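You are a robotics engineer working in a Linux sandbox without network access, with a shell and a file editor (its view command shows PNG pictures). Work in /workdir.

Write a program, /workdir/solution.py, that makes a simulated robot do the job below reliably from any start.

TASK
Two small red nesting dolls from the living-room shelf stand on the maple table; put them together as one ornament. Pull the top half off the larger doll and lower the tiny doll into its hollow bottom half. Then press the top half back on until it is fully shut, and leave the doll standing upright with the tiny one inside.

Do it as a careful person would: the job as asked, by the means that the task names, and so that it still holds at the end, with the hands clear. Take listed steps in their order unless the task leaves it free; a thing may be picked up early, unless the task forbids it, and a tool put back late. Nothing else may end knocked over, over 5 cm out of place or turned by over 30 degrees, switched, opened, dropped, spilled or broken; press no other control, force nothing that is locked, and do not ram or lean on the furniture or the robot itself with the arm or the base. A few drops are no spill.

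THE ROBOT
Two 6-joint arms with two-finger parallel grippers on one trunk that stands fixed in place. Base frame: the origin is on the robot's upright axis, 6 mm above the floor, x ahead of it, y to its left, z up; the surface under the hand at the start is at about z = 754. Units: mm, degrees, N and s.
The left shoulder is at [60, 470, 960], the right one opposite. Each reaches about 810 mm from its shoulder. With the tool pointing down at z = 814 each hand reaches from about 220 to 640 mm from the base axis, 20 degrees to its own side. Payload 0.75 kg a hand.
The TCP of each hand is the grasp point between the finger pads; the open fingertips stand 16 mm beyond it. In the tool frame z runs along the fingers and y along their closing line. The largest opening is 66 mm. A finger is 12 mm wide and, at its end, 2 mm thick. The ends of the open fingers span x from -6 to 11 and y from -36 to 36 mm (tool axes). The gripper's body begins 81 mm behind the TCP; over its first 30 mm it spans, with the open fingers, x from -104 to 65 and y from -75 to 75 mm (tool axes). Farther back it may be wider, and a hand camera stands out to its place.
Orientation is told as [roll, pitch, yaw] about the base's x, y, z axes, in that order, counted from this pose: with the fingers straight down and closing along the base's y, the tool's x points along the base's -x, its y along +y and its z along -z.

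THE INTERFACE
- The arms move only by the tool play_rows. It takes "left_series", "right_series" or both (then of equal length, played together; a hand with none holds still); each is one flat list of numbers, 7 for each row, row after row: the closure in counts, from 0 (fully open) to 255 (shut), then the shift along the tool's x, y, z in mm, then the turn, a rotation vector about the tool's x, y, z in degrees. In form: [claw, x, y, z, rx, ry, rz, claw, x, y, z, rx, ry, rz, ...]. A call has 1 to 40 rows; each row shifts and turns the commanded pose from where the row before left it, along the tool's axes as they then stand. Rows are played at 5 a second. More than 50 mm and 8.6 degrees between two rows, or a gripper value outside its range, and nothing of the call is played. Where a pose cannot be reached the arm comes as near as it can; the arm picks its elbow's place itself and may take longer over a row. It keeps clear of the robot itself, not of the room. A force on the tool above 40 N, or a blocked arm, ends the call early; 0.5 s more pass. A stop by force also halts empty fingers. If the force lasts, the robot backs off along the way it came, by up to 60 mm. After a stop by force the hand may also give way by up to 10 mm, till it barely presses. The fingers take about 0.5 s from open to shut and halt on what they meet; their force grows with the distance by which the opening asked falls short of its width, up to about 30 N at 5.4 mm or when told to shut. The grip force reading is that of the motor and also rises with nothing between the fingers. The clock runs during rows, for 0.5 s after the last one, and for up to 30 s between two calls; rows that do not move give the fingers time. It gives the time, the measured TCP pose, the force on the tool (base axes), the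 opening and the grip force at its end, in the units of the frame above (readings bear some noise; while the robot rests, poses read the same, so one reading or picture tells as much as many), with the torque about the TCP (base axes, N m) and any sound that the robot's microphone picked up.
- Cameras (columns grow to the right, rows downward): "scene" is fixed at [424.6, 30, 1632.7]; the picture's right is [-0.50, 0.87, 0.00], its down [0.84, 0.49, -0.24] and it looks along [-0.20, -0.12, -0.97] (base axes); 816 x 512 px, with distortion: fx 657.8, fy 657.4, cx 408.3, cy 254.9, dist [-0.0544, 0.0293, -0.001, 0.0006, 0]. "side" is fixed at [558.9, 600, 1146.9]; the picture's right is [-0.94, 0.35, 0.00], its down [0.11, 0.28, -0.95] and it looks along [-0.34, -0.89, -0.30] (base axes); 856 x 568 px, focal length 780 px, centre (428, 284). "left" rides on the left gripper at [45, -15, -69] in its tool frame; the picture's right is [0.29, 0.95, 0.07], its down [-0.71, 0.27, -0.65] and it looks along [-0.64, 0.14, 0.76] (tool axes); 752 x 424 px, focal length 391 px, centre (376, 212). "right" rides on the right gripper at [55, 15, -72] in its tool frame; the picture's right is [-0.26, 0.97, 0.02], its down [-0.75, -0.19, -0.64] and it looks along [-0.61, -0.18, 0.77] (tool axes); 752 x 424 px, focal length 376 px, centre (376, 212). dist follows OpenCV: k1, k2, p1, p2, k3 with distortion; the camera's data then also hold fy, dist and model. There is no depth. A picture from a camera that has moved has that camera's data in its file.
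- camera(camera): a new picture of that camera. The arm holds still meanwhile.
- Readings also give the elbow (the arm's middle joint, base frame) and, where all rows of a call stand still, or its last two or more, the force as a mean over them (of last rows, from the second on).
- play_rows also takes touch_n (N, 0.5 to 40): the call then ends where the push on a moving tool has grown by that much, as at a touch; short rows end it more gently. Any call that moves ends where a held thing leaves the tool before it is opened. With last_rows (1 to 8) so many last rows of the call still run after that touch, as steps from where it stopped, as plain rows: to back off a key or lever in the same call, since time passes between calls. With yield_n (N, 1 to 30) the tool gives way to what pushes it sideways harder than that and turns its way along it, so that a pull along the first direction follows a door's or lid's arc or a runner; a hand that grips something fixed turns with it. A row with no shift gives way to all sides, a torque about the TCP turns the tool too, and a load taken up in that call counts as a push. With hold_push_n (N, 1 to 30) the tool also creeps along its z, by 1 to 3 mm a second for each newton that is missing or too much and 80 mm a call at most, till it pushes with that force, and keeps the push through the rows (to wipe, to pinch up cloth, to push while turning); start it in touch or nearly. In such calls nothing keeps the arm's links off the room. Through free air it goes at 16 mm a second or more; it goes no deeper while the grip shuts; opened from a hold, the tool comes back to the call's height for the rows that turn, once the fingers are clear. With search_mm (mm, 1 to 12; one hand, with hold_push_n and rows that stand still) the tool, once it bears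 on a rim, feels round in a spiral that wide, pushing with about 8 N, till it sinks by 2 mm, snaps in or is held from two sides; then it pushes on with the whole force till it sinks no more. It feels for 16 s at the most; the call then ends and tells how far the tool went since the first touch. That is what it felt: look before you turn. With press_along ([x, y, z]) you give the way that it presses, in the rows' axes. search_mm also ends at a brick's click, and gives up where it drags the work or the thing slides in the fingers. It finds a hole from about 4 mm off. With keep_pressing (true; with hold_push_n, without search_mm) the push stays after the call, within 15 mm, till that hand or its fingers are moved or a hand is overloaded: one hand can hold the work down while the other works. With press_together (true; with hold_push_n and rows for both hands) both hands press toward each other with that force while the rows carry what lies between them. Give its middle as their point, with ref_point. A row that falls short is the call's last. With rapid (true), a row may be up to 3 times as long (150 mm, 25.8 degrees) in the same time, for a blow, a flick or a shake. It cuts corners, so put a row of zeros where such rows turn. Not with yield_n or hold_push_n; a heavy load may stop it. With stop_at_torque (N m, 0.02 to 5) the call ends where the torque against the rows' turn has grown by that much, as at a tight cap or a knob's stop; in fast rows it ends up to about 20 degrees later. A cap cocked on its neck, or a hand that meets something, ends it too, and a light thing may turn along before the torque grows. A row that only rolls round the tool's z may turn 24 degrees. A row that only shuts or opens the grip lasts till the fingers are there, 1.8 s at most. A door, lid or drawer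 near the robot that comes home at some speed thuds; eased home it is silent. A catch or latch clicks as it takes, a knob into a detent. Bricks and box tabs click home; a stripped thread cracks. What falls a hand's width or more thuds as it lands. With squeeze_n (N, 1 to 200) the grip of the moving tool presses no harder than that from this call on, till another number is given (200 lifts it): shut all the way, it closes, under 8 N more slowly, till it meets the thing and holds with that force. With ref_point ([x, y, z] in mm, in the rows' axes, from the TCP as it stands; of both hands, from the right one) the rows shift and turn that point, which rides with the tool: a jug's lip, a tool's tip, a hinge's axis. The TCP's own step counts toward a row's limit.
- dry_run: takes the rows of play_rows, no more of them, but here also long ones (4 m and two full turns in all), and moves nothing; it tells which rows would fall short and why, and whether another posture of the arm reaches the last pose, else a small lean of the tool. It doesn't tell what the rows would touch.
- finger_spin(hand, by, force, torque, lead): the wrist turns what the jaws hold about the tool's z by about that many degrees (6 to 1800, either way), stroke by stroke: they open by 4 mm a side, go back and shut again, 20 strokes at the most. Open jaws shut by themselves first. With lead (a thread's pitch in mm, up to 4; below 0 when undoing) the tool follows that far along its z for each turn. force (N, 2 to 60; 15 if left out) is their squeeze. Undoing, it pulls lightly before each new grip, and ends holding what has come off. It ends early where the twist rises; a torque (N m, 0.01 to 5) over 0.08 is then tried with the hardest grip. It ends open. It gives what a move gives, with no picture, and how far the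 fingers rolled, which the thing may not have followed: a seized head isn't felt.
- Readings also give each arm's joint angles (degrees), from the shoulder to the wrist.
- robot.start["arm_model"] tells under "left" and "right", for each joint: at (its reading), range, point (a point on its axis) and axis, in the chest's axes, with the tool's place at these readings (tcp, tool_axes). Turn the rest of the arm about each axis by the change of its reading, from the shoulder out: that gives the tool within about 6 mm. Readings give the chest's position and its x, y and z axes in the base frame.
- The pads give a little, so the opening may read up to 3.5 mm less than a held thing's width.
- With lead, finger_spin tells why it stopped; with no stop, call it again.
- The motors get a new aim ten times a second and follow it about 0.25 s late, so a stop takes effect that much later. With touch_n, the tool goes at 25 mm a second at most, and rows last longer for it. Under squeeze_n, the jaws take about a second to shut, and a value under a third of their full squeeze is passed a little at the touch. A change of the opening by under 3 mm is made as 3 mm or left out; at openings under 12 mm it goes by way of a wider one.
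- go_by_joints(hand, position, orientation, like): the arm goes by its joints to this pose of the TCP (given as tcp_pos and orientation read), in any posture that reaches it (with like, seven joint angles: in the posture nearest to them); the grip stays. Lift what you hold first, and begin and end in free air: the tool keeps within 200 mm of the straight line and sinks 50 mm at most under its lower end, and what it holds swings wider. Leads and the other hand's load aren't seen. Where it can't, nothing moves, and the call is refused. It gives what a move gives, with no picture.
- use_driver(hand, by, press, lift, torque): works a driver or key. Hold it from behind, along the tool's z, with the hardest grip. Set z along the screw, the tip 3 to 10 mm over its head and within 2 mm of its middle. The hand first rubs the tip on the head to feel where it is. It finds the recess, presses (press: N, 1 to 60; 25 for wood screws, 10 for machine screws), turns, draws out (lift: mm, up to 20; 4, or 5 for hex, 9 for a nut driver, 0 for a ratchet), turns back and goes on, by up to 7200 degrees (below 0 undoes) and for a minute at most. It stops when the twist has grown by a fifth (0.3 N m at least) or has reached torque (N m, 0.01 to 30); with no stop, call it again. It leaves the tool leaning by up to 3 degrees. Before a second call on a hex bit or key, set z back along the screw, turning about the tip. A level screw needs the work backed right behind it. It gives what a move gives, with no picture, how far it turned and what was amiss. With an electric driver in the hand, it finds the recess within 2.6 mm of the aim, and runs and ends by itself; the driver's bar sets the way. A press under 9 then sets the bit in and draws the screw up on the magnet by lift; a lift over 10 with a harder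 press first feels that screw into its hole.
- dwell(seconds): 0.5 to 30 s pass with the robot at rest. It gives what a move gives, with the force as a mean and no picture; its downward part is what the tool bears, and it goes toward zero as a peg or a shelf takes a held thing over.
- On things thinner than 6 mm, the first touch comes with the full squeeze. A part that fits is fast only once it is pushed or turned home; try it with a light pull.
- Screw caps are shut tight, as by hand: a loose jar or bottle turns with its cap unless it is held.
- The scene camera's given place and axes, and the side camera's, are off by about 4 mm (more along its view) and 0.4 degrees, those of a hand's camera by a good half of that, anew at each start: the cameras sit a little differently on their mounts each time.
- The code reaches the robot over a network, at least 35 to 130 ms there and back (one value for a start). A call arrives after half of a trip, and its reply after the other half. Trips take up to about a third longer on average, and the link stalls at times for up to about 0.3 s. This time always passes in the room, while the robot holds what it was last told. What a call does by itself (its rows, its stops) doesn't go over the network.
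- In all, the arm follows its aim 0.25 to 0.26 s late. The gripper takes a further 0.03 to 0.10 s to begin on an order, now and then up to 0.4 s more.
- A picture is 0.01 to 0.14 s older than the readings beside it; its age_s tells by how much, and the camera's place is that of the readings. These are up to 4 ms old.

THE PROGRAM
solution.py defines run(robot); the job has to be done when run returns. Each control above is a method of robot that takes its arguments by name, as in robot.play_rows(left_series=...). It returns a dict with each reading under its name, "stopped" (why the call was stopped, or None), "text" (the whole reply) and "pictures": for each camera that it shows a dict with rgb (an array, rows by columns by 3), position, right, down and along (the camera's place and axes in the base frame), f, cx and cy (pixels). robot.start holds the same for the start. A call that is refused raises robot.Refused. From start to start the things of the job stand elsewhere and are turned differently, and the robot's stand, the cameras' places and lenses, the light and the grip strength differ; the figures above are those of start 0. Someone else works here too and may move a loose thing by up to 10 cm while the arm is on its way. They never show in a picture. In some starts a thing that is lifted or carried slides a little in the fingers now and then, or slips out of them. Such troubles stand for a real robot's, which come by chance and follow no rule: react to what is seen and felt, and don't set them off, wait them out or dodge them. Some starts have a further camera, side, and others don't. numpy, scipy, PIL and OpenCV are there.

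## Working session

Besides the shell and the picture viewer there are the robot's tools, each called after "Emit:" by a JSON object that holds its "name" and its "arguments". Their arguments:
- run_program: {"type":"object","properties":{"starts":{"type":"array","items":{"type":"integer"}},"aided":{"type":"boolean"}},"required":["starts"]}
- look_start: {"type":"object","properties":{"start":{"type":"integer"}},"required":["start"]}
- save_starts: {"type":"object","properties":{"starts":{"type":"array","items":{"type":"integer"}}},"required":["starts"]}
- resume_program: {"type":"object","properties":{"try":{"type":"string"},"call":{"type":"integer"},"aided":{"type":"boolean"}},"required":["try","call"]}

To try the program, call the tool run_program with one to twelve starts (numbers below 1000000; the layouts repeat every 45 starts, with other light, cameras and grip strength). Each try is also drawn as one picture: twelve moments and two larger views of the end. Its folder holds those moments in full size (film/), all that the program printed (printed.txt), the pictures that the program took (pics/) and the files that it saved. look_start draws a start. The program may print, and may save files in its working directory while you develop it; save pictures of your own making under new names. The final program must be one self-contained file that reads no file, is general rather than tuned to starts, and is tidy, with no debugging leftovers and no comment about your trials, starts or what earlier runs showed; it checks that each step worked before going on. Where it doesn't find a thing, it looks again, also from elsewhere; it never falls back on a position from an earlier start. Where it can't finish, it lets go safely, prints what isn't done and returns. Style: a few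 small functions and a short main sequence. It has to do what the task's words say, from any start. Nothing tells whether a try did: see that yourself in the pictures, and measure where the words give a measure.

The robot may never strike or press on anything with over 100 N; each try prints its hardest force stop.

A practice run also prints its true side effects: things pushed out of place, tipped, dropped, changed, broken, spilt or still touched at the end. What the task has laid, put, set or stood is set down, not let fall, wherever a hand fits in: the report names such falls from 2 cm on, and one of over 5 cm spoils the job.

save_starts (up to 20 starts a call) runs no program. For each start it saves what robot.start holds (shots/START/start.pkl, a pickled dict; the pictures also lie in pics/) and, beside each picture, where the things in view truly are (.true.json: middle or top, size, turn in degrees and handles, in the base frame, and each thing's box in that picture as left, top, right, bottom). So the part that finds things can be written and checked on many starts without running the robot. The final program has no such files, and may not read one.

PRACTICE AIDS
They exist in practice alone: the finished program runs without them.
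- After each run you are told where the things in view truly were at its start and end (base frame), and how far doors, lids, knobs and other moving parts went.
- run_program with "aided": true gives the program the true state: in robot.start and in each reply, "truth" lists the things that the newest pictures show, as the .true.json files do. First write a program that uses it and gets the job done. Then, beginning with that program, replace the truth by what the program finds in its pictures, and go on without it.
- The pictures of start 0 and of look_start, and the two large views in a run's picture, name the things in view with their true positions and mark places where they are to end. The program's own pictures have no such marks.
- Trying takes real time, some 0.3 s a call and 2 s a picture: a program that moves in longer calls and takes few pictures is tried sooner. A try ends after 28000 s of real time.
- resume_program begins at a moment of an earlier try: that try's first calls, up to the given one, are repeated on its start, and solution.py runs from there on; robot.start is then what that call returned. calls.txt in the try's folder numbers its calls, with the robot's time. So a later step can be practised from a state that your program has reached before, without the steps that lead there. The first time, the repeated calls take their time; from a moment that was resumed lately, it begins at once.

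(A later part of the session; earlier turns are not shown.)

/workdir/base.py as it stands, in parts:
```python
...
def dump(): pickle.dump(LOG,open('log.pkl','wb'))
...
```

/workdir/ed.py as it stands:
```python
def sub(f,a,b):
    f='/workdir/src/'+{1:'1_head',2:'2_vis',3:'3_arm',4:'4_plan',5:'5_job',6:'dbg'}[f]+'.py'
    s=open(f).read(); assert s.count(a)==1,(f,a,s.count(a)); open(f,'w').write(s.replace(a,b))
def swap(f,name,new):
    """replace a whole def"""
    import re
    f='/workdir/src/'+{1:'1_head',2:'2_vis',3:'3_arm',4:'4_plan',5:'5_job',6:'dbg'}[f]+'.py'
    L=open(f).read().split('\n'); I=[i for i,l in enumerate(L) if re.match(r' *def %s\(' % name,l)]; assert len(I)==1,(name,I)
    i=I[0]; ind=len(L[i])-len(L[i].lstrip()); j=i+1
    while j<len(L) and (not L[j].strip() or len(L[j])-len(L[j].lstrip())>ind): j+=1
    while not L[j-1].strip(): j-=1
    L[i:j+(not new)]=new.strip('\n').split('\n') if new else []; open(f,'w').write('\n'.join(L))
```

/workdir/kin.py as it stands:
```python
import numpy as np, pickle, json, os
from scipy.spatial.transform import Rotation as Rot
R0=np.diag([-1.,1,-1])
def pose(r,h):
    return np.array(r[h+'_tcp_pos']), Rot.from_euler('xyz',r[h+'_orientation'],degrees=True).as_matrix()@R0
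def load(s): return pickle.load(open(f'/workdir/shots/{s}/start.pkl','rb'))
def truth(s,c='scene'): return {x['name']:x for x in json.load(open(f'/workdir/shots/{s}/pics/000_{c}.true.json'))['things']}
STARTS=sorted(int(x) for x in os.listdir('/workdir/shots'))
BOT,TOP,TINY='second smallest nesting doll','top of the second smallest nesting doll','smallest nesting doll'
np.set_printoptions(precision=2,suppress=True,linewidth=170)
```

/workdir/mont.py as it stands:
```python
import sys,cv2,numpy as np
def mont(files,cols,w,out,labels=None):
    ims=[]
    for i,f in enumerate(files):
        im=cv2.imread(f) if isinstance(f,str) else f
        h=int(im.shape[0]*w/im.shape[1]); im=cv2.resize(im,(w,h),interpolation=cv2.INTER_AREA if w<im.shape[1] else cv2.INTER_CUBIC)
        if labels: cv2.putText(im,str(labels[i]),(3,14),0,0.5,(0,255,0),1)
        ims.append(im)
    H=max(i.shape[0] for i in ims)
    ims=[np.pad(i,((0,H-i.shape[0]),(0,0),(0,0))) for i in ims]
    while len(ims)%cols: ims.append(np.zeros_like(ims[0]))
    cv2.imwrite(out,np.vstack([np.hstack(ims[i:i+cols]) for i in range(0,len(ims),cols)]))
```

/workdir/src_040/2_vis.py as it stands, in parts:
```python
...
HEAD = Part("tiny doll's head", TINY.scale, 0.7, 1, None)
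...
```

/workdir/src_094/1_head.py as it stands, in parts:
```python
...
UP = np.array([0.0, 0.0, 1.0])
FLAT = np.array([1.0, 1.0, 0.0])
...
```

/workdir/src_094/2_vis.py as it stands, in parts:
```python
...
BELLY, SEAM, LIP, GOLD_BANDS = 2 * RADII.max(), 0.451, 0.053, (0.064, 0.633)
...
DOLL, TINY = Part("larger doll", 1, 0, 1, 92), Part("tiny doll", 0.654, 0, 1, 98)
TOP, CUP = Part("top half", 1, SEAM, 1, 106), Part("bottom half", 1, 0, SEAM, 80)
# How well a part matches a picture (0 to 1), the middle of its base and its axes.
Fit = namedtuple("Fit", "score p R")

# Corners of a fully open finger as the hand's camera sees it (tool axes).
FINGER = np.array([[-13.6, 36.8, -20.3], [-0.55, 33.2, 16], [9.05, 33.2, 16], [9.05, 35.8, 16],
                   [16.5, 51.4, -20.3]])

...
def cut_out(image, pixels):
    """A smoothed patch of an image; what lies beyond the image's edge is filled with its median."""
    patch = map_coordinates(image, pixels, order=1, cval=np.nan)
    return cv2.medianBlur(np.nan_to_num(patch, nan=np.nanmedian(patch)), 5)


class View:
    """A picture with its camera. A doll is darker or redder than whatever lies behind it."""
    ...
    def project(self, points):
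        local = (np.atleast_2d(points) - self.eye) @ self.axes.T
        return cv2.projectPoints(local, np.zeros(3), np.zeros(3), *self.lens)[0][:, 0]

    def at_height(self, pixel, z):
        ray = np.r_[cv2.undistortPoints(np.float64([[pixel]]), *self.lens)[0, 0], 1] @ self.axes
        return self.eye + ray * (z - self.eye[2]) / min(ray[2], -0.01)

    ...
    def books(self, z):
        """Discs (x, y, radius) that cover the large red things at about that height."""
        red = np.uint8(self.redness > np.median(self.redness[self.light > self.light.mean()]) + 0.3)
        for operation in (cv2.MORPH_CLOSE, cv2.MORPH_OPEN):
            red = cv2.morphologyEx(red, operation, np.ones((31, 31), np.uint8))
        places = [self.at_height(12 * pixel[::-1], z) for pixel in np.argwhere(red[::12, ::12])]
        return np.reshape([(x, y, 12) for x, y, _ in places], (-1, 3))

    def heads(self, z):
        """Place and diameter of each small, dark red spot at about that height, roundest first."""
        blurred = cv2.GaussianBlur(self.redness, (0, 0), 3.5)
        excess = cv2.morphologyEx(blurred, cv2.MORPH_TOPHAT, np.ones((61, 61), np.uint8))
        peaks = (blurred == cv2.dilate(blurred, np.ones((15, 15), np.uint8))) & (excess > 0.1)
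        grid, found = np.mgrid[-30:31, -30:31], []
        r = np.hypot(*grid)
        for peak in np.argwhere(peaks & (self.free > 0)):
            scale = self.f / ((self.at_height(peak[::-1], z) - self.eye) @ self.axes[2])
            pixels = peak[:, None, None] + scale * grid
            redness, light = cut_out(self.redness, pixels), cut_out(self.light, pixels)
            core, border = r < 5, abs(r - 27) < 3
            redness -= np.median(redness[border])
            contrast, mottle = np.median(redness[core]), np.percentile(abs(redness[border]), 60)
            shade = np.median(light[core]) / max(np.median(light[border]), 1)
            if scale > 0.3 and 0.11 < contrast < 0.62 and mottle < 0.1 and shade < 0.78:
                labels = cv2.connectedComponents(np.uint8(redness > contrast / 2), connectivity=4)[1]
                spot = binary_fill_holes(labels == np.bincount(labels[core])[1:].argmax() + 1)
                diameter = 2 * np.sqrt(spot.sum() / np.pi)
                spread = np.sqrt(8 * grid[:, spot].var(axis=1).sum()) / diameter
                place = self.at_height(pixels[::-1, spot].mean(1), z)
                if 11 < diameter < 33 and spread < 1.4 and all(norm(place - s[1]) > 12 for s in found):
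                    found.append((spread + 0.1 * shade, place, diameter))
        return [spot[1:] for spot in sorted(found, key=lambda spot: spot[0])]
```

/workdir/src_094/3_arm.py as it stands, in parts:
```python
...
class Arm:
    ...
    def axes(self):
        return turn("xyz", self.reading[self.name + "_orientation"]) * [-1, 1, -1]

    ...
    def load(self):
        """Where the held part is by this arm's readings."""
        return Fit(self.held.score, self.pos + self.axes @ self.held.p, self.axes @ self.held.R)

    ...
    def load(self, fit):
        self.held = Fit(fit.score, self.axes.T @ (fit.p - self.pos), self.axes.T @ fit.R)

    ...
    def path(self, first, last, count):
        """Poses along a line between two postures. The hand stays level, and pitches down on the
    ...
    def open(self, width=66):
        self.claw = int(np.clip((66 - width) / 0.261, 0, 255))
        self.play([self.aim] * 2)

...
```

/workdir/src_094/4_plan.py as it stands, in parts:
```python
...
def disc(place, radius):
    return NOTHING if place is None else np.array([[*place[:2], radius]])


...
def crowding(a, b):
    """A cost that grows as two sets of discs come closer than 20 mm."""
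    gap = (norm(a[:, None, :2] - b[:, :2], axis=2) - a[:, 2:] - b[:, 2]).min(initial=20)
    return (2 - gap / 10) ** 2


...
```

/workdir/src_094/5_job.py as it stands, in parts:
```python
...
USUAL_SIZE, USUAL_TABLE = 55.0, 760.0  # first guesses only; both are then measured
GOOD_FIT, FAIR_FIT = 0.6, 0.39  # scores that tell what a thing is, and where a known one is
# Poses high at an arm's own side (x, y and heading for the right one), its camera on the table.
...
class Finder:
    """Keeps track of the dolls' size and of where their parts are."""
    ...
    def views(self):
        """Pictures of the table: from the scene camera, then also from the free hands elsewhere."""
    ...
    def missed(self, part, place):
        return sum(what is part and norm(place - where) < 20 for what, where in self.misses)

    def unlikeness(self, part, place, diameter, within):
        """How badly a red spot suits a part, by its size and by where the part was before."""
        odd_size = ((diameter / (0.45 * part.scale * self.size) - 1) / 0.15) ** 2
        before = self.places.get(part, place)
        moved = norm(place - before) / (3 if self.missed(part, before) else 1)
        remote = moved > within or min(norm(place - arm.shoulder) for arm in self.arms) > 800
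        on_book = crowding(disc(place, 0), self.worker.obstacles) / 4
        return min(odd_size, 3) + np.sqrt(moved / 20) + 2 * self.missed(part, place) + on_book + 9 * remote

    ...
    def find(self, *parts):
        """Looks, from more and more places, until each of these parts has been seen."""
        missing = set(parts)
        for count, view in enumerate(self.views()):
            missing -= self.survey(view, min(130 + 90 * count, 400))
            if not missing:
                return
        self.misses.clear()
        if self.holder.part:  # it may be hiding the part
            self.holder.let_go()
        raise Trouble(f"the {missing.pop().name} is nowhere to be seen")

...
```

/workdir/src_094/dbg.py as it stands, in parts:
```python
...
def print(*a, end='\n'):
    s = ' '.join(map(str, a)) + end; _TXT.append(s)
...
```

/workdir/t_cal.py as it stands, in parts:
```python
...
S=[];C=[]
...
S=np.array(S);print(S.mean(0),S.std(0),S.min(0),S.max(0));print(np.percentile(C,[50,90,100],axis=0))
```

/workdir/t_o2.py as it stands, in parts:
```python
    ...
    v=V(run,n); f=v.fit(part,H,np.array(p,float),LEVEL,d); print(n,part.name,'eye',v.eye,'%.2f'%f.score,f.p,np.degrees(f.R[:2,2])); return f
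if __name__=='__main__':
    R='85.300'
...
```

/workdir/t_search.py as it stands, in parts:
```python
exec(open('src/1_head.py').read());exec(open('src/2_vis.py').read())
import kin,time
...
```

```bash
cd /workdir && mkdir -p ds && cat > mkds.py <<'E'
# scene pictures with truth -> ds/*.pkl
import glob,pickle,os,kin,numpy as np
for s in kin.STARTS:
    f='ds/s%d.pkl'%s
    if not os.path.exists(f): pickle.dump((kin.load(s)['pictures']['scene'],list(kin.truth(s).values())),open(f,'wb'))
for f in sorted(glob.glob('runs/*/log.pkl')):
    r=f.split('/')[1].replace('_start','.')
    if int(r[:3])<76 or os.path.exists('ds/.'+r): continue
    open('ds/.'+r,'w')
    L=[(i,m) for i,m in enumerate(pickle.load(open(f,'rb'))) if i>2 and 'dist' in m['pic'] and m.get('truth')]
    for i,m in L[:5]: pickle.dump((m['pic'],m['truth']),open('ds/r%s@%d.pkl'%(r,i),'wb'))
E
time python3 mkds.py; ls ds | wc -l; python3 - <<'E'
import pickle,glob,numpy as np
p,t=pickle.load(open('ds/s334.pkl','rb'))
for x in t:
    if 'doll' in x['name']: print(x)
R=[]
for f in glob.glob('ds/s*.pkl'):
    p,t=pickle.load(open(f,'rb')); im=p['rgb'][150:330,250:600]
    R.append(((im[...,0]>250).mean().round(2),int(np.percentile(im[...,1],80)),f[4:-4]))
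print(sorted(R)[::-1][:25]); print(sorted(R,key=lambda r:r[1])[:10])
E
```

```text
542
{'name': 'second smallest nesting doll', 'centre': [440.0, 101.0, 773.0], 'size': [34.0, 34.0, 30.0], 'yaw': 69.0, 'tilt': 0, 'foot_top_z': [758.0, 788.0], 'box': [323, 224, 347, 241]}
{'name': 'smallest nesting doll', 'centre': [382.0, -66.0, 778.0], 'size': [23.0, 23.0, 39.0], 'yaw': -86.0, 'tilt': 0, 'foot_top_z': [758.0, 797.0], 'box': [457, 240, 475, 261]}
{'name': 'top of the second smallest nesting doll', 'centre': [440.0, 101.0, 801.0], 'size': [34.0, 34.0, 33.0], 'yaw': 69.0, 'tilt': 0, 'foot_top_z': [785.0, 818.0], 'box': [321, 209, 346, 237]}
[(np.float64(0.63), 255, '334'), (np.float64(0.63), 234, '3019'), (np.float64(0.58), 211, '18'), (np.float64(0.53), 233, '29'), (np.float64(0.53), 219, '34'), (np.float64(0.52), 222, '45'), (np.float64(0.45), 220, '12'), (np.float64(0.4), 227, '5'), (np.float64(0.31), 227, '2004'), (np.float64(0.3), 194, '3'), (np.float64(0.28), 219, '3018'), (np.float64(0.19), 215, '48'), (np.float64(0.18), 191, '2007'), (np.float64(0.14), 208, '3002'), (np.float64(0.14), 182, '5001'), (np.float64(0.11), 215, '3006'), (np.float64(0.05), 208, '33'), (np.float64(0.04), 227, '70002'), (np.float64(0.03), 186, '3011'), (np.float64(0.01), 184, '2003'), (np.float64(0.0), 222, '32'), (np.float64(0.0), 216, '47'), (np.float64(0.0), 216, '3004'), (np.float64(0.0), 211, '21'), (np.float64(0.0), 209, '44')]
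[(np.float64(0.0), 121, '2001'), (np.float64(0.0), 126, '2013'), (np.float64(0.0), 139, '41'), (np.float64(0.0), 142, '2018'), (np.float64(0.0), 151, '46'), (np.float64(0.0), 153, '35'), (np.float64(0.0), 153, '2012'), (np.float64(0.0), 157, '2015'), (np.float64(0.0), 159, '23'), (np.float64(0.0), 160, '14')]
real	0m7.531s
user	0m1.195s
sys	0m4.020s
```

```bash
cd /workdir && cat > t_h3.py <<'E'
import sys,glob,pickle,kin,time
src=sys.argv[1] if len(sys.argv)>1 else 'src'
for f in ('1_head','2_vis'): exec(open('/workdir/%s/%s.py'%(src,f)).read())
np.set_printoptions(precision=2,suppress=True,linewidth=200)
from multiprocessing import Pool
def one(f):
    p,T=pickle.load(open(f,'rb')); return f[3:-4],View(p).heads(790),{t['name']:t for t in T if 'doll' in t['name']}
if __name__=='__main__':
    st={};fp=[];miss=[];t0=time.time()
    for n,H,T in Pool(2).map(one,sorted(glob.glob('ds/*.pkl'))):
        used=set()
        for k,t in T.items():
            d=[norm((h[0]-t['centre'])[:2]) for h in H]+[99];i=np.argmin(d)
            if d[i]<28: used.add(i)
            if k==kin.BOT or t['centre'][2]>812: continue
            if k==kin.TINY and kin.BOT in T and norm(np.subtract(t['centre'],T[kin.BOT]['centre'])[:2])<8: continue
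            if d[i]>28: miss.append((n,k[:3]));continue
            name=k[:3] if k==kin.TINY or t['foot_top_z'][0]<775 else 'doll'
            st.setdefault((name,t['tilt']>45),[]).append((H[i][1],H[i][1]/min(t['size'][:2]),d[i],i,*H[i][2:]))
            if n=='s334': print(name,H[i])
        fp+=[(n,i,h[0][:2].round(),*np.round(h[1:],2)) for i,h in enumerate(H) if i not in used and T and min(norm((h[0]-t['centre'])[:2]) for t in T.values())<330]
    for k,v in sorted(st.items()): print(k,len(v),*[np.percentile(v,q,axis=0) for q in (0,5,50,95,100)],sep='\n    ')
    print('miss',len(miss),*['%s:%s'%m for m in miss]); print('fp',len(fp),len({f[0].split('@')[0].split('.')[-1] for f in fp}),time.time()-t0)
    if fp: print(*[np.percentile([f[3:] for f in fp],q,axis=0) for q in (0,5,25,50,95,100)])
    pickle.dump((miss,fp),open('h3.pkl','wb'))
E
cp -r src src_t; sed -i 's/found.append((spread + 0.1 \* shade, place, diameter))/found.append((spread + 0.1 * shade, place, diameter, spread, shade, contrast, mottle))/' src_t/2_vis.py; python3 t_h3.py src_t
```

```text
sma (array([377.73, -63.97, 790.  ]), np.float64(20.7449985808745), np.float64(1.0040068961628017), np.float32(0.39383784), np.float32(0.44169825), np.float32(0.018588914))
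doll (array([440.18, 101.87, 790.  ]), np.float64(28.944630252185586), np.float64(1.018065681665271), np.float32(0.4867819), np.float32(0.40074813), np.float32(0.06471308))
('doll', False)
    151
    [15.39  0.48  0.59  0.    1.    0.22  0.19  0.  ]
    [19.27  0.65  1.88  0.    1.    0.3   0.23  0.  ]
    [24.04  0.78  5.63  1.    1.01  0.42  0.32  0.01]
    [27.78  0.85 14.03  1.    1.08  0.73  0.43  0.05]
    [29.23  0.88 22.23  1.    1.25  0.78  0.51  0.08]
('sma', False)
    338
    [12.41  0.6   0.5   0.    1.    0.24  0.14  0.  ]
    [14.22  0.69  1.49  0.    1.    0.3   0.22  0.  ]
    [16.1   0.77  5.9   0.    1.    0.38  0.3   0.01]
    [18.26  0.83 11.68  1.    1.01  0.48  0.42  0.02]
    [20.74  0.9  18.32  1.    1.08  0.59  0.51  0.08]
('sma', True)
    15
    [11.62  0.58  0.4   1.    1.01  0.35  0.19  0.  ]
    [11.69  0.58  0.51  1.    1.01  0.35  0.19  0.  ]
    [14.54  0.68  9.49  1.    1.03  0.44  0.26  0.01]
    [15.48  0.74 17.68  1.    1.04  0.48  0.37  0.01]
    [15.51  0.74 17.78  1.    1.04  0.49  0.38  0.01]
('top', False)
    258
    [13.63  0.47  1.11  0.    1.    0.24  0.16  0.  ]
    [19.78  0.64  2.15  0.    1.    0.28  0.23  0.  ]
    [23.41  0.74  7.64  0.    1.01  0.36  0.33  0.  ]
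    [26.45  0.82 17.69  1.    1.03  0.49  0.45  0.03]
    [28.7   0.84 26.53  2.    1.25  0.63  0.55  0.08]
('top', True)
    7
    [12.67  0.37  3.62  1.    1.02  0.26  0.33  0.01]
    [14.46  0.44  4.06  1.    1.03  0.26  0.33  0.01]
    [21.11  0.62  7.45  1.    1.04  0.29  0.46  0.01]
    [21.44  0.69 10.92  1.    1.1   0.44  0.47  0.01]
    [21.56  0.72 11.59  1.    1.1   0.49  0.47  0.02]
miss 102 r076.114@35:top r076.117@19:sma r076.118@34:top r076.119@19:top r076.124@19:top r076.39@33:top r077.119@19:top r077.119@34:top r077.125@19:top r077.125@47:top r077.126@17:top r077.127@20:sma r077.128@19:sma r077.129@42:top r077.130@42:sma r077.130@43:sma r077.131@39:top r077.132@34:top r077.133@29:top r077.134@19:sma r077.134@34:top r077.135@21:top r077.135@36:top r077.135@37:top r079.130@47:top r079.136@28:sma r079.136@43:top r079.137@37:top r079.139@17:sma r079.139@32:top r079.140@35:top r079.141@19:sma r079.142@28:sma r079.143@34:top r079.145@32:top r079.146@35:top r082.181@19:sma r082.181@34:top r082.187@25:sma r082.187@40:top r082.192@19:sma r082.201@35:sma r082.201@35:top r082.201@37:top r082.214@20:sma r082.214@20:top r082.214@35:top r082.219@37:top r083.149@17:top r083.149@19:sma r083.150@39:sma r083.150@39:top r083.151@20:sma r083.151@35:top r083.152@19:sma r083.152@39:top r083.154@37:top r083.155@20:sma r083.155@20:top r084.159@21:sma r084.160@20:sma r084.161@42:top r084.162@21:sma r084.164@19:sma r084.164@19:top r084.165@36:top r084.166@46:top r084.167@19:top r084.169@19:top r084.170@19:top r086.309@35:top r086.310@18:top r088.172@19:top r088.176@17:sma r089.177@18:top r089.179@21:sma r089.180@19:top r089.183@17:top r089.184@17:sma r089.185@19:sma r089.246@40:sma r090.178@28:sma r090.189@27:sma r090.189@28:sma r091.194@17:top r091.194@38:top r091.196@35:sma r091.196@37:sma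 r091.197@20:sma r091.198@20:sma r091.198@36:top r091.199@27:sma r091.200@27:sma r091.205@35:top r093.207@26:sma r093.208@34:top r093.217@19:sma r093.218@43:top r093.220@24:top r093.316@19:sma r093.316@19:top r093.316@34:top
fp 68 19 9.49962592124939
[12.77  1.    0.4   0.11  0.  ] [13.03  1.02  0.5   0.12  0.  ] [16.78  1.06  0.67  0.16  0.01] [20.01  1.12  0.69  0.18  0.02] [31.1   1.28  0.76  0.54  0.06] [32.23  1.38  0.77  0.56  0.1 ]
```

```bash
cd /workdir && cat > t_h4.py <<'E'
import sys,glob,json
src=sys.argv[1]
for f in ('1_head','2_vis'): exec(open('/workdir/%s/%s.py'%(src,f)).read())
np.set_printoptions(precision=2,suppress=True,linewidth=200)
for n in (1,20,39,94,142,207,245):
    f=glob.glob('runs/094_start334/pics/%03d_scene.png'%n)[0]
    pic=json.load(open(f[:-3]+'json')); pic['rgb']=cv2.imread(f)[...,::-1]
    print(n,*[np.r_[h[0][:2].round(),h[1:]] for h in View(pic).heads(790)],sep='\n   ')
E
python3 t_h4.py src_t; python3 - <<'E'
import cv2,numpy as np
a=[cv2.imread('/workdir/runs/094_start334/pics/%03d_scene.png'%n)[30:330,230:580] for n in (20,207)]
cv2.imwrite('/workdir/pics/m.png',cv2.resize(np.hstack(a),None,fx=2,fy=2,interpolation=cv2.INTER_CUBIC))
E
```

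```text
1
   [378.   -64.    20.99   1.01   0.4    0.44   0.02]
   [440.   102.    28.86   1.02   0.48   0.4    0.07]
   [618.   -92.    13.16   1.02   0.69   0.22   0.02]
   [640.   -65.    13.77   1.02   0.72   0.2    0.02]
   [492.   -62.    13.06   1.05   0.74   0.19   0.02]
   [ 577.   -174.     32.39    1.12    0.73    0.55    0.1 ]
   [406.   277.    32.43   1.16   0.73   0.11   0.04]
20
   [379.   -64.    18.85   1.     0.42   0.36   0.03]
   [618.   -92.    13.11   1.02   0.7    0.21   0.02]
   [641.   -65.    13.77   1.03   0.72   0.2    0.02]
   [ 522.   -122.     19.22    1.22    0.73    0.2     0.02]
   [492.   -67.    17.22   1.29   0.72   0.2    0.01]
39
   [379.   -64.    18.85   1.     0.42   0.36   0.03]
   [618.   -92.    13.11   1.02   0.7    0.22   0.02]
   [641.   -65.    13.68   1.02   0.72   0.2    0.02]
   [492.   -67.    17.15   1.29   0.73   0.2    0.01]
94
   [378.   -64.    18.98   1.     0.42   0.36   0.04]
   [618.   -92.    13.06   1.03   0.7    0.21   0.02]
   [641.   -69.    17.04   1.23   0.72   0.2    0.02]
   [492.   -67.    17.08   1.31   0.73   0.21   0.01]
142
   [379.   -64.    18.88   1.     0.42   0.36   0.03]
   [618.   -92.    13.11   1.02   0.7    0.21   0.02]
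   [641.   -65.    13.82   1.02   0.72   0.2    0.02]
   [491.   -62.    13.21   1.04   0.73   0.21   0.  ]
207
   [379.   -64.    18.58   1.     0.42   0.36   0.03]
   [640.   -65.    13.59   1.02   0.72   0.2    0.02]
   [618.   -92.    13.06   1.03   0.7    0.22   0.02]
   [ 522.   -122.     18.95    1.25    0.73    0.2     0.02]
   [492.   -67.    17.26   1.29   0.73   0.2    0.01]
245
   [379.   -64.    18.88   1.     0.42   0.36   0.04]
   [442.   117.    28.99   1.02   0.4    0.42   0.08]
   [618.   -92.    12.91   1.03   0.7    0.22   0.02]
   [641.   -69.    16.89   1.25   0.72   0.2    0.02]
   [ 522.   -123.     19.18    1.26    0.73    0.2     0.02]
   [492.   -67.    17.22   1.29   0.73   0.2    0.  ]
```

View /workdir/pics/m.png

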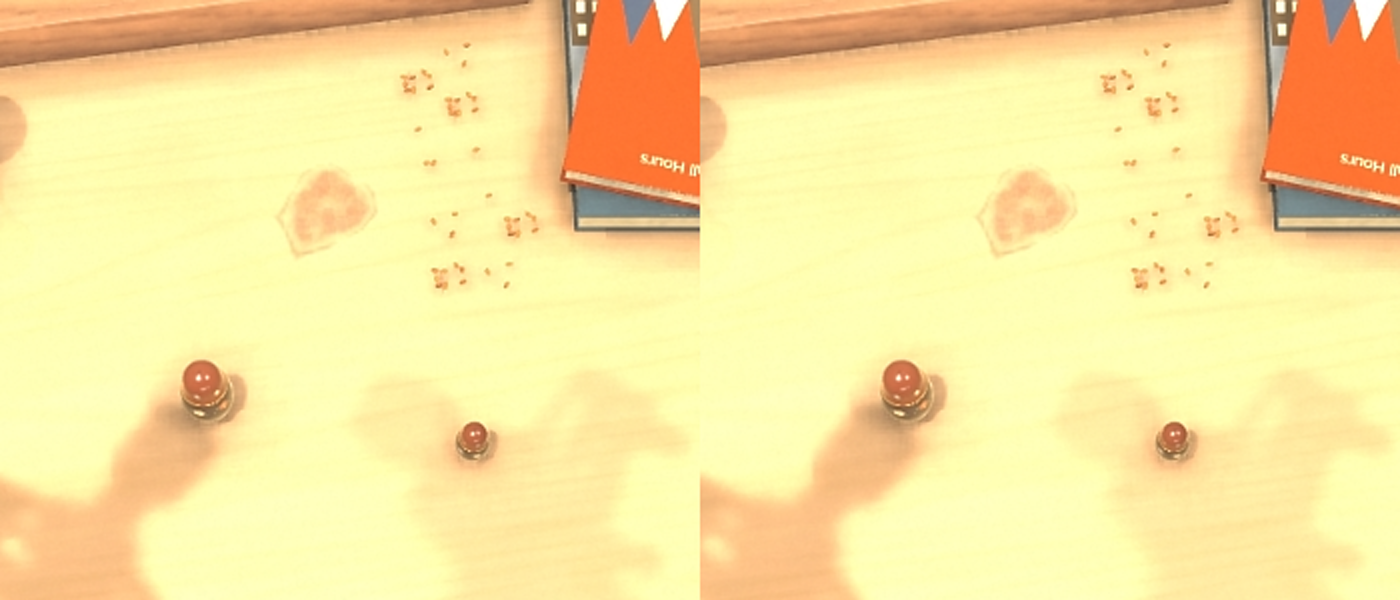

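```bash
cd /workdir && cat > e1.py <<'E'
import sys
s=open('src/2_vis.py').read()
a=s[s.index("            shade = np.median(light[core])"):]
k,q=sys.argv[1:3]
b='''            dark, bright = np.median(light[core]), max(np.percentile(light[border], %s), 1)
            shade = dark / bright
            if scale > 0.3 and 0.11 < contrast < 0.62 and mottle < 0.1 and shade < 0.78:
                inside = (redness > contrast / 2) & (light < dark + %s * (bright - dark)) | core
                labels = cv2.connectedComponents(np.uint8(inside), connectivity=4)[1]
                spot = binary_fill_holes(labels == labels[30, 30])
                diameter = 2 * np.sqrt(spot.sum() / np.pi)
                spread = np.sqrt(8 * grid[:, spot].var(axis=1).sum()) / diameter
                place = self.at_height(pixels[::-1, spot].mean(1), z)
                if 11 < diameter < 33 and spread < 1.4 and all(norm(place - s[1]) > 12 for s in found):
                    found.append((spread + 0.1 * shade, place, diameter, spread, shade, contrast, mottle))
        return [spot[1:] for spot in sorted(found, key=lambda spot: spot[0])]
''' % (q,k)
open('src_t/2_vis.py','w').write(s.replace(a,b))
E
for a in "0.5 75" "0.4 75"; do echo "== $a"; python3 e1.py $a; python3 t_h3.py src_t | sed 's/^\(miss [0-9]*\).*/\1/'; done; python3 t_h4.py src_t | head -24
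```

```text
== 0.5 75
sma (array([377.73, -63.97, 790.  ]), np.float64(20.7449985808745), np.float64(1.0040068961628017), np.float32(0.38669315), np.float32(0.44169825), np.float32(0.018588914))
doll (array([440.18, 101.87, 790.  ]), np.float64(28.944630252185586), np.float64(1.018065681665271), np.float32(0.36235318), np.float32(0.40074813), np.float32(0.06471308))
('doll', False)
    167
    [14.97  0.47  0.59  0.    1.    0.21  0.19  0.  ]
    [18.48  0.61  1.84  0.    1.    0.28  0.23  0.  ]
    [23.88  0.77  6.17  1.    1.01  0.4   0.32  0.01]
    [27.59  0.85 15.27  1.    1.08  0.66  0.43  0.06]
    [29.21  0.88 22.25  1.    1.22  0.78  0.51  0.08]
('sma', False)
    344
    [11.06  0.52  0.5   0.    1.    0.24  0.14  0.  ]
    [13.78  0.68  1.5   0.    1.    0.29  0.22  0.  ]
    [16.08  0.77  5.88  0.    1.    0.37  0.3   0.01]
    [18.26  0.83 11.57  1.    1.01  0.46  0.41  0.03]
    [20.74  0.9  18.32  1.    1.11  0.54  0.51  0.08]
('sma', True)
    15
    [11.62  0.58  0.4   1.    1.01  0.34  0.19  0.  ]
    [11.69  0.58  0.51  1.    1.01  0.34  0.19  0.  ]
    [14.54  0.68  9.49  1.    1.03  0.42  0.26  0.01]
    [15.48  0.74 17.68  1.    1.04  0.46  0.37  0.01]
    [15.51  0.74 17.78  1.    1.04  0.46  0.38  0.01]
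('top', False)
    265
    [12.15  0.38  1.11  0.    1.    0.23  0.16  0.  ]
    [19.1   0.59  2.17  0.    1.    0.27  0.23  0.  ]
    [23.37  0.74  7.71  0.    1.01  0.35  0.33  0.  ]
    [26.43  0.82 17.75  1.    1.06  0.46  0.44  0.04]
    [28.7   0.84 26.53  2.    1.25  0.64  0.55  0.08]
('top', True)
    7
    [12.67  0.37  3.62  1.    1.02  0.24  0.33  0.01]
    [14.46  0.44  4.06  1.    1.03  0.25  0.33  0.01]
    [21.11  0.62  7.45  1.    1.04  0.28  0.46  0.01]
    [21.44  0.69 10.92  1.    1.1   0.37  0.47  0.01]
    [21.56  0.72 11.59  1.    1.1   0.4   0.47  0.02]
miss 73
fp 91 32 9.512415885925293
[11.89  1.    0.3   0.11  0.  ] [12.98  1.03  0.4   0.12  0.01] [14.88  1.08  0.56  0.15  0.01] [19.12  1.14  0.66  0.18  0.02] [31.98  1.38  0.75  0.56  0.08] [32.96  1.4   0.77  0.6   0.1 ]
== 0.4 75
sma (array([377.76, -63.79, 790.  ]), np.float64(20.56004690782767), np.float64(1.0034615768149946), np.float32(0.38669315), np.float32(0.44169825), np.float32(0.018588914))
doll (array([440.18, 101.87, 790.  ]), np.float64(28.944630252185586), np.float64(1.018065681665271), np.float32(0.36235318), np.float32(0.40074813), np.float32(0.06471308))
('doll', False)
    167
    [13.96  0.46  0.54  0.    1.    0.21  0.19  0.  ]
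    [18.32  0.6   1.83  0.    1.    0.28  0.23  0.  ]
    [23.8   0.77  6.17  1.    1.01  0.4   0.32  0.01]
    [27.58  0.85 15.27  1.    1.08  0.66  0.43  0.06]
    [29.12  0.88 22.29  1.    1.24  0.78  0.51  0.08]
('sma', False)
    344
    [11.06  0.52  0.5   0.    1.    0.24  0.14  0.  ]
    [13.78  0.68  1.5   0.    1.    0.29  0.22  0.  ]
    [16.08  0.77  5.88  0.    1.    0.37  0.3   0.01]
    [18.26  0.83 11.57  1.    1.01  0.46  0.41  0.03]
    [20.56  0.89 18.32  1.    1.11  0.54  0.51  0.08]
('sma', True)
    15
    [11.62  0.58  0.4   1.    1.01  0.34  0.19  0.  ]
    [11.69  0.58  0.51  1.    1.01  0.34  0.19  0.  ]
    [14.49  0.68  9.49  1.    1.03  0.42  0.26  0.01]
    [15.48  0.74 17.68  1.    1.04  0.46  0.37  0.01]
    [15.51  0.74 17.78  1.    1.04  0.46  0.38  0.01]
('top', False)
    265
    [12.15  0.38  1.11  0.    1.    0.23  0.16  0.  ]
    [19.1   0.59  2.17  0.    1.    0.27  0.23  0.  ]
    [23.37  0.74  7.71  0.    1.01  0.35  0.33  0.  ]
    [26.43  0.82 17.75  1.    1.06  0.46  0.44  0.04]
    [28.7   0.84 26.53  2.    1.25  0.64  0.55  0.08]
('top', True)
    7
    [12.67  0.37  3.62  1.    1.02  0.24  0.33  0.01]
    [14.46  0.44  4.06  1.    1.03  0.25  0.33  0.01]
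    [21.11  0.62  7.45  1.    1.04  0.28  0.46  0.01]
    [21.44  0.69 10.92  2.4   1.1   0.37  0.47  0.01]
    [21.56  0.72 11.59  3.    1.1   0.4   0.47  0.02]
miss 73
fp 93 33 8.880343914031982
[11.78  1.    0.3   0.11  0.  ] [12.63  1.03  0.4   0.12  0.01] [13.4   1.06  0.55  0.15  0.01] [15.76  1.13  0.66  0.18  0.02] [31.46  1.38  0.75  0.55  0.09] [32.39  1.4   0.77  0.6   0.1 ]
1
   [378.   -64.    20.78   1.     0.39   0.44   0.02]
   [440.   102.    28.86   1.02   0.36   0.4    0.07]
   [618.   -92.    12.77   1.03   0.68   0.22   0.02]
   [641.   -65.    13.3    1.03   0.7    0.2    0.02]
   [491.   -62.    12.87   1.05   0.72   0.19   0.02]
   [ 577.   -174.     32.11    1.12    0.46    0.55    0.1 ]
   [406.   277.    32.23   1.16   0.3    0.11   0.04]
20
   [379.   -64.    18.85   1.     0.37   0.36   0.03]
   [ 521.   -116.     13.3     1.02    0.72    0.2     0.02]
   [641.   -65.    13.35   1.03   0.7    0.2    0.02]
   [618.   -92.    12.77   1.03   0.69   0.21   0.02]
   [491.   -62.    12.87   1.05   0.72   0.2    0.01]
   [ 553.   -311.     12.91    1.06    0.76    0.14    0.1 ]
   [ 202.   -452.     24.33    1.29    0.77    0.13    0.03]
39
   [379.   -64.    18.85   1.     0.38   0.36   0.03]
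   [ 521.   -116.     13.3     1.02    0.71    0.2     0.02]
   [618.   -92.    12.77   1.03   0.69   0.22   0.02]
   [641.   -65.    13.3    1.03   0.71   0.2    0.02]
   [491.   -62.    12.87   1.05   0.72   0.2    0.01]
   [ 553.   -311.     12.77    1.06    0.76    0.14    0.1 ]
   [ 202.   -452.     24.23    1.28    0.77    0.13    0.03]
```

```bash
cd /workdir && sed -i 's/mottle < 0.1 and shade < 0.78:\n//' e1.py && sed -i 's/and mottle < 0.1 and/and mottle < 0.05 + contrast \/ 3 and/' e1.py && python3 e1.py 0.5 75 && python3 t_h3.py src_t | sed 's/^\(miss [0-9]*\).*/\1/' | tail -3; python3 t_h4.py src_t | sed -n 9,20p; cat > t_h5.py <<'E'
import pickle,sys
for f in ('1_head','2_vis'): exec(open('/workdir/src_t/%s.py'%f).read())
from mont import mont
import kin
miss,fp=pickle.load(open('h3.pkl','rb'))
def crop(n,p):
    pic,T=pickle.load(open('ds/%s.pkl'%n,'rb')); v=View(pic)
    if isinstance(p,str): p=[t['centre'] for t in T if t['name'].startswith(p) and 'doll' in t['name']][0]
    c=v.project(np.float64(p))[0]; return cv2.getRectSubPix(pic['rgb'][...,::-1].copy(),(70,70),tuple(c))
if sys.argv[1]=='fp':
    seen=[];I=[];L=[]
    for n,i,p,*r in fp:
        s=n.split('@')[0].split('.')[-1]
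        if any(s==a and norm(p-b)<15 for a,b in seen): continue
        seen.append((s,p)); I.append(crop(n,np.r_[p,790])); L.append('%d %d %d %d %d'%(r[0],100*r[1]-100,100*r[2],100*r[3],100*r[4]))
else:
    I=[crop(*m) for m in miss]; L=[m[0][1:] for m in miss]
mont(I[:80],10,156,'pics/m.png',L)
E
python3 t_h5.py fp
```

```text
miss 72
fp 110 38 8.98526906967163
[11.11  1.    0.3   0.11  0.  ] [12.91  1.03  0.39  0.12  0.01] [14.89  1.08  0.56  0.16  0.02] [19.39  1.17  0.65  0.19  0.02] [31.77  1.38  0.75  0.56  0.15] [32.96  1.4   0.77  0.61  0.17]
20
   [379.   -64.    18.85   1.     0.37   0.36   0.03]
   [441.   103.    27.94   1.02   0.36   0.39   0.11]
   [618.   -92.    13.11   1.02   0.69   0.21   0.02]
   [641.   -65.    13.77   1.03   0.7    0.2    0.02]
   [ 522.   -122.     19.22    1.22    0.72    0.2     0.02]
   [ 202.   -452.     24.33    1.29    0.77    0.13    0.03]
   [492.   -67.    17.19   1.3    0.72   0.2    0.01]
39
   [379.   -64.    18.85   1.     0.38   0.36   0.03]
   [441.   103.    28.03   1.02   0.37   0.39   0.11]
   [618.   -92.    13.11   1.02   0.69   0.22   0.02]
```

View /workdir/pics/m.png

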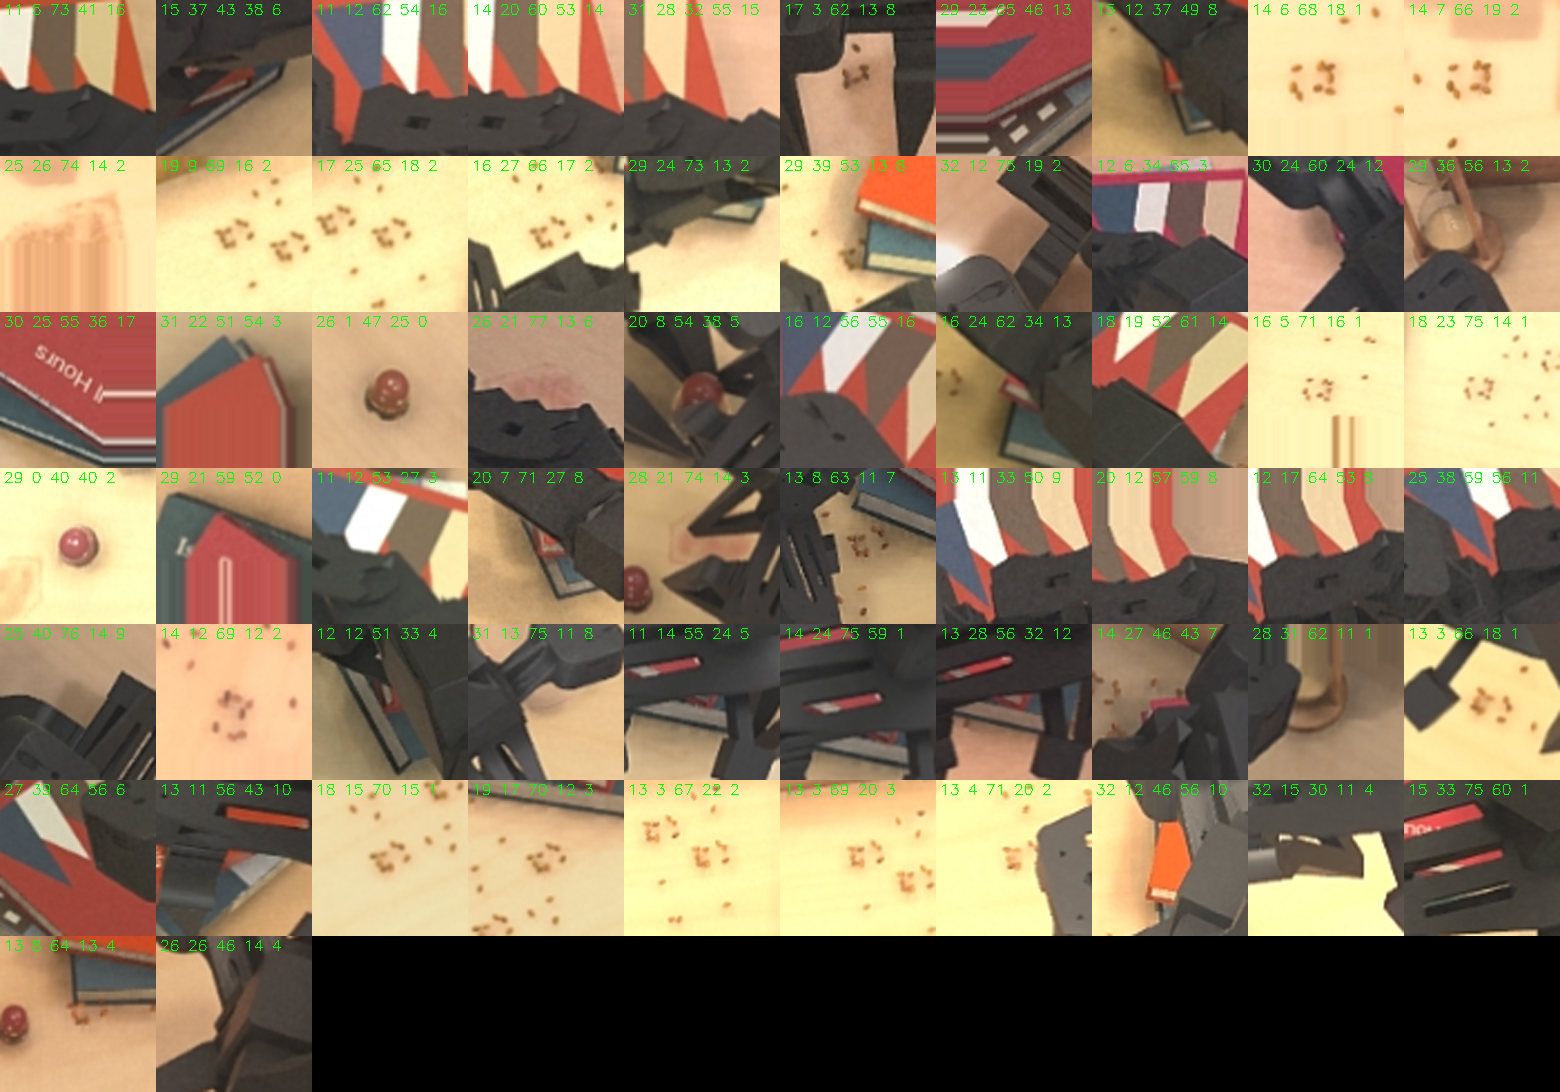

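```bash
cd /workdir && rm -rf src_t && python3 - <<'E'
from ed import *
swap(2,'heads','''
    def spot_at(self, peak, z):
        """The dark red spot round a pixel, if it could be a doll at about that height."""
        grid = np.mgrid[-30:31, -30:31]
        core, border = np.hypot(*grid) < 5, abs(np.hypot(*grid) - 27) < 3
        scale = self.f / ((self.at_height(peak[::-1], z) - self.eye) @ self.axes[2])
        pixels = peak[:, None, None] + scale * grid
        redness, light = cut_out(self.redness, pixels), cut_out(self.light, pixels)
        redness -= np.median(redness[border])
        light /= max(np.percentile(light[border], 75), 1)
        contrast, shade = np.median(redness[core]), np.median(light[core])
        inside = core | (redness > contrast / 2) & (light < (1 + shade) / 2)
        labels = cv2.connectedComponents(np.uint8(inside), connectivity=4)[1]
        spot = binary_fill_holes(labels == labels[30, 30])
        diameter = 2 * np.sqrt(spot.sum() / np.pi)
        spread = np.sqrt(8 * grid[:, spot].var(axis=1).sum()) / diameter
        mottle = np.percentile(abs(redness[border]), 60)
        flaws = np.maximum(0, [spread - 1.03, shade - 0.5, 0.22 - contrast, contrast - 0.5, mottle - 0.06])
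        if scale > 0.3 and 0.11 < contrast < 0.62 and 11 < diameter < 33:
            return Spot(20 * flaws.sum(), self.at_height(pixels[::-1, spot].mean(1), z), diameter)
        return None

    def spots(self, z):
        """All small, dark red spots at about that height, the least doubtful first."""
        blurred = cv2.GaussianBlur(self.redness, (0, 0), 3.5)
        excess = cv2.morphologyEx(blurred, cv2.MORPH_TOPHAT, np.ones((61, 61), np.uint8))
        peaks = (blurred == cv2.dilate(blurred, np.ones((15, 15), np.uint8))) & (excess > 0.1)
        spots, kept = [self.spot_at(peak, z) for peak in np.argwhere(peaks & (self.free > 0))], []
        for spot in sorted(filter(None, spots), key=lambda spot: spot.doubt):
            if all(norm(spot.place - other.place) > 12 for other in kept):
                kept.append(spot)
        return kept
''')
sub(2,'''Fit = namedtuple("Fit", "score p R")
''','''Fit = namedtuple("Fit", "score p R")

# A doll seen from afar. The doubt grows as a spot is pale, not round or among other colours.
Spot = namedtuple("Spot", "doubt place diameter")
''')
swap(5,'unlikeness','''
    def unlikeness(self, part, spot, within):
        """How badly a red spot suits a part, by its looks, its size and where the part was before."""
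        place = spot.place - HEAD * UP
        odd_size = (np.log(max(spot.diameter / (0.45 * part.scale * self.size), 0.7)) / 0.2) ** 2
        before = self.places.get(part, place)
        moved = norm(place - before) / (3 if self.missed(part, before) else 1)
        remote = moved > within or min(norm(place - arm.shoulder) for arm in self.arms) > 800
        on_book = crowding(disc(place, 0), self.worker.obstacles) / 4
        odd_place = np.sqrt(moved / 20) + 2 * self.missed(part, place) + on_book + 10 * remote
        return spot.doubt + odd_size + odd_place
''')
swap(5,'survey','''
    def survey(self, view, looks=0):
        """Notes the places of the loose parts that a picture shows, and returns these parts.

        The more looks have gone before, the less likely a spot may be."""
        parts = list(self.parts - {CUP} - {arm.part for arm in self.arms})
        spots = [spot for spot in view.spots(USUAL_TABLE + HEAD)
                 if CUP not in self.parts or norm((spot.place - self.places[CUP]) * FLAT) > 20]
        costs = np.full((len(parts), len(spots) + 2), min(4.0 + looks, 10.0))
        for (i, part), (k, spot) in product(enumerate(parts), enumerate(spots)):
            costs[i, k] = self.unlikeness(part, spot, min(130 + 90 * looks, 400))
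        matches = zip(parts, linear_sum_assignment(costs)[1])
        found = {part: spots[k].place - HEAD * UP for part, k in matches if k < len(spots)}
        print("   survey", *[np.r_[p[:2], d, c].round().astype(int) for c, p, d in spots if c < 10], *["%s %s" % (k.name[:3], v[:2].astype(int)) for k, v in found.items()])  # DEBUG
        self.places.update(found)
        return set(found)
''')
sub(5,'''        for count, view in enumerate(self.views()):
            missing -= self.survey(view, min(130 + 90 * count, 400))''','''        for looks, view in enumerate(self.views()):
            missing -= self.survey(view, looks)''')
sub(5,'''GOOD_FIT, FAIR_FIT = 0.6''','''HEAD = 30  # about how high a part's red spot is above the table
GOOD_FIT, FAIR_FIT = 0.6''')
E
cat > t_h6.py <<'E'
import sys,glob,pickle,kin,time,collections
src=sys.argv[1]; looks=int(sys.argv[2])
exec(''.join(l for f in sorted(glob.glob(src+'/[1-5]_*.py')) for l in open(f) if '# DEBUG' not in l))
from multiprocessing import Pool
from types import SimpleNamespace as NS
def one(f):
    p,T=pickle.load(open(f,'rb')); T={t['name']:t for t in T if 'doll' in t['name']}; v=View(p)
    F=Finder.__new__(Finder); ob=v.books(800)
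    F.arms=[NS(part=None,shoulder=np.array([60,470*s,960]),obstacles=ob) for s in (1,-1)]; F.worker=F.arms[0]
    F.misses=[];F.places={};F.size=55.
    start=f[3]=='s'; P=lambda k:np.r_[T[k]['centre'][:2],760]
    if start: F.parts={DOLL,TINY}; want={DOLL:kin.TOP,TINY:kin.TINY}
    else:
        want={}
        for part,k in ((TOP,kin.TOP),(TINY,kin.TINY)):
            if k in T and T[k]['foot_top_z'][0]<772 and not (kin.BOT in T and norm(P(k)-P(kin.BOT))<10):
                want[part]=k; F.places[part]=P(k)+[float(sys.argv[3]),0,0]; F.size=min(T[k]['size'][:2])/BELLY/part.scale
        F.parts=set(want)
        if kin.BOT in T: F.parts|={CUP}; F.places[CUP]=P(kin.BOT)
    if not want: return []
    got=F.survey(v,looks if 'Spot' in globals() else min(130+90*looks,400)); out=[]
    for part,k in want.items():
        r='none' if part not in got else 'ok' if k in T and norm(F.places[part]-P(k))<28 else 'WRONG'
        out.append((start,r,f[3:-4]+':'+part.name[:3]))
    return out
if __name__=='__main__':
    R=sum(Pool(2).map(one,sorted(glob.glob('ds/*.pkl'))),[])
    print(src,looks,sorted(collections.Counter(r[:2] for r in R).items()),[r[2] for r in R if r[1]=='WRONG'][:14])
E
python3 t_h6.py src_094 0 0; python3 t_h6.py src 0 0; python3 t_h6.py src 3 0;  python3 t_h6.py src 6 0; python3 t_h6.py src_094 0 90; python3 t_h6.py src 0 90; python3 t_h6.py src 1 90
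```

```text
src_094 0 [((False, 'WRONG'), 2), ((False, 'none'), 77), ((False, 'ok'), 517), ((True, 'WRONG'), 3), ((True, 'ok'), 197)] ['r077.130@43:tin', 'r079.139@17:tin', 's33:lar', 's334:lar', 's334:tin']
src 0 [((False, 'none'), 87), ((False, 'ok'), 509), ((True, 'WRONG'), 1), ((True, 'ok'), 199)] ['s33:lar']
src 3 [((False, 'WRONG'), 2), ((False, 'none'), 67), ((False, 'ok'), 527), ((True, 'WRONG'), 1), ((True, 'ok'), 199)] ['r077.130@42:tin', 'r077.130@43:tin', 's33:lar']
src 6 [((False, 'WRONG'), 5), ((False, 'none'), 59), ((False, 'ok'), 532), ((True, 'WRONG'), 1), ((True, 'ok'), 199)] ['r077.130@42:tin', 'r077.130@43:tin', 'r079.136@28:tin', 'r079.139@17:tin', 'r093.316@19:tin', 's33:lar']
src_094 0 [((False, 'WRONG'), 5), ((False, 'none'), 76), ((False, 'ok'), 515), ((True, 'WRONG'), 3), ((True, 'ok'), 197)] ['r079.139@17:tin', 'r079.139@32:top', 'r079.140@35:top', 'r091.205@20:tin', 'r091.205@22:tin', 's33:lar', 's334:lar', 's334:tin']
src 0 [((False, 'none'), 96), ((False, 'ok'), 500), ((True, 'WRONG'), 1), ((True, 'ok'), 199)] ['s33:lar']
src 1 [((False, 'none'), 88), ((False, 'ok'), 508), ((True, 'WRONG'), 1), ((True, 'ok'), 199)] ['s33:lar']
```

```bash
cd /workdir && python3 - <<'E'
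import glob,pickle,kin,json,time
exec(''.join(l for f in sorted(glob.glob('src/[1-5]_*.py')) for l in open(f) if '# DEBUG' not in l))
p,T=pickle.load(open('ds/s33.pkl','rb'))
print([(t['name'][:3],t['centre']) for t in T if 'doll' in t['name']])
t=time.time(); S=View(p).spots(790); print(time.time()-t, *[np.r_[s.doubt,s.place[:2],s.diameter].round(1) for s in S[:5]])
for n in ('020_scene','208_left'):
    f='runs/094_start334/pics/%s.png'%n
    pic=json.load(open(f[:-3]+'json')); pic['rgb']=cv2.imread(f)[...,::-1]
    print(n,*[np.r_[s.doubt,s.place[:2],s.diameter].round(1) for s in View(pic).spots(790)[:6]])
# hand cameras' start pictures
R=[]
for s in kin.STARTS:
    st=kin.load(s); T=kin.truth(s)
    for c in ('left','right'):
        Tc=kin.truth(s,c); S=View(st['pictures'][c]).spots(790)
        for k,sc in ((kin.TOP,1),(kin.TINY,.654)):
            if k in Tc and Tc[k]['box'][1]>8 and Tc[k]['box'][3]<410:
                d=[norm((x.place-Tc[k]['centre'])[:2]) for x in S]+[99]; i=np.argmin(d)
                R.append((sc,d[i],S[i].doubt,S[i].diameter/min(Tc[k]['size'][:2])) if d[i]<50 else (sc,99,99,0))
R=np.array(R)
for sc in 1,.654:
    r=R[R[:,0]==sc]; print(len(r),(r[:,1]==99).sum(),np.percentile(r[r[:,1]<99],[5,50,95],axis=0))
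E
grep -n "" runs/094_start334/calls.txt | sed -n '209,244p' | cut -c1-150
```

```text
[('sec', [573.0, -672.0, 778.0]), ('sma', [570.0, -616.0, 782.0])]
0.05075883865356445 [   0.   571.4 -675.    27.9] [   0.   568.1 -612.5   18.3] [   12.3   552.6 -1054.6    28.2] [   18.4   520.9 -1119.4    25.9]
020_scene [  0.  378.5 -63.8  18.8] [  1.  440.7 102.6  27.9] [  3.9 617.9 -91.9  13.1] [  4.4 640.7 -64.8  13.8] [   8.6  521.7 -122.5   19.2] [ 10.  492.2 -67.3  17.2]
208_left [  0.  451.  114.7  27.8] [  6.7 597.6 269.3  19.1] [  26.2  700.  -254.9   19.6]
209:209 411.5 s camera
210:210 413.5 s play_rows
211:211 417.4 s play_rows
212:212 417.5 s camera
213:213 420.3 s play_rows
214:214 422.3 s play_rows
215:215 422.4 s camera
216:216 424.7 s play_rows
217:217 425.7 s play_rows
218:218 426.6 s play_rows
219:219 427.6 s play_rows
220:220 428.6 s play_rows
221:221 428.6 s camera
222:222 430.3 s play_rows
223:223 431.3 s play_rows
224:224 432.2 s play_rows
225:225 432.3 s camera
226:226 434.7 s play_rows
227:227 435.9 s play_rows
228:228 435.9 s camera
229:229 437.3 s play_rows
230:230 438.6 s play_rows
231:231 439.6 s play_rows
232:232 440.6 s play_rows
233:233 441.6 s play_rows
234:234 442.6 s play_rows
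235:235 442.6 s camera
236:236 443.8 s play_rows
237:237 444.7 s play_rows
238:238 445.7 s play_rows
239:239 446.7 s play_rows
240:240 447.6 s play_rows
241:241 448.6 s play_rows
242:242 449.6 s play_rows
243:243 450.5 s play_rows
244:244 451.5 s play_rowsTraceback (most recent call last):
  File "<stdin>", line 17, in <module>
KeyError: 'box'
```

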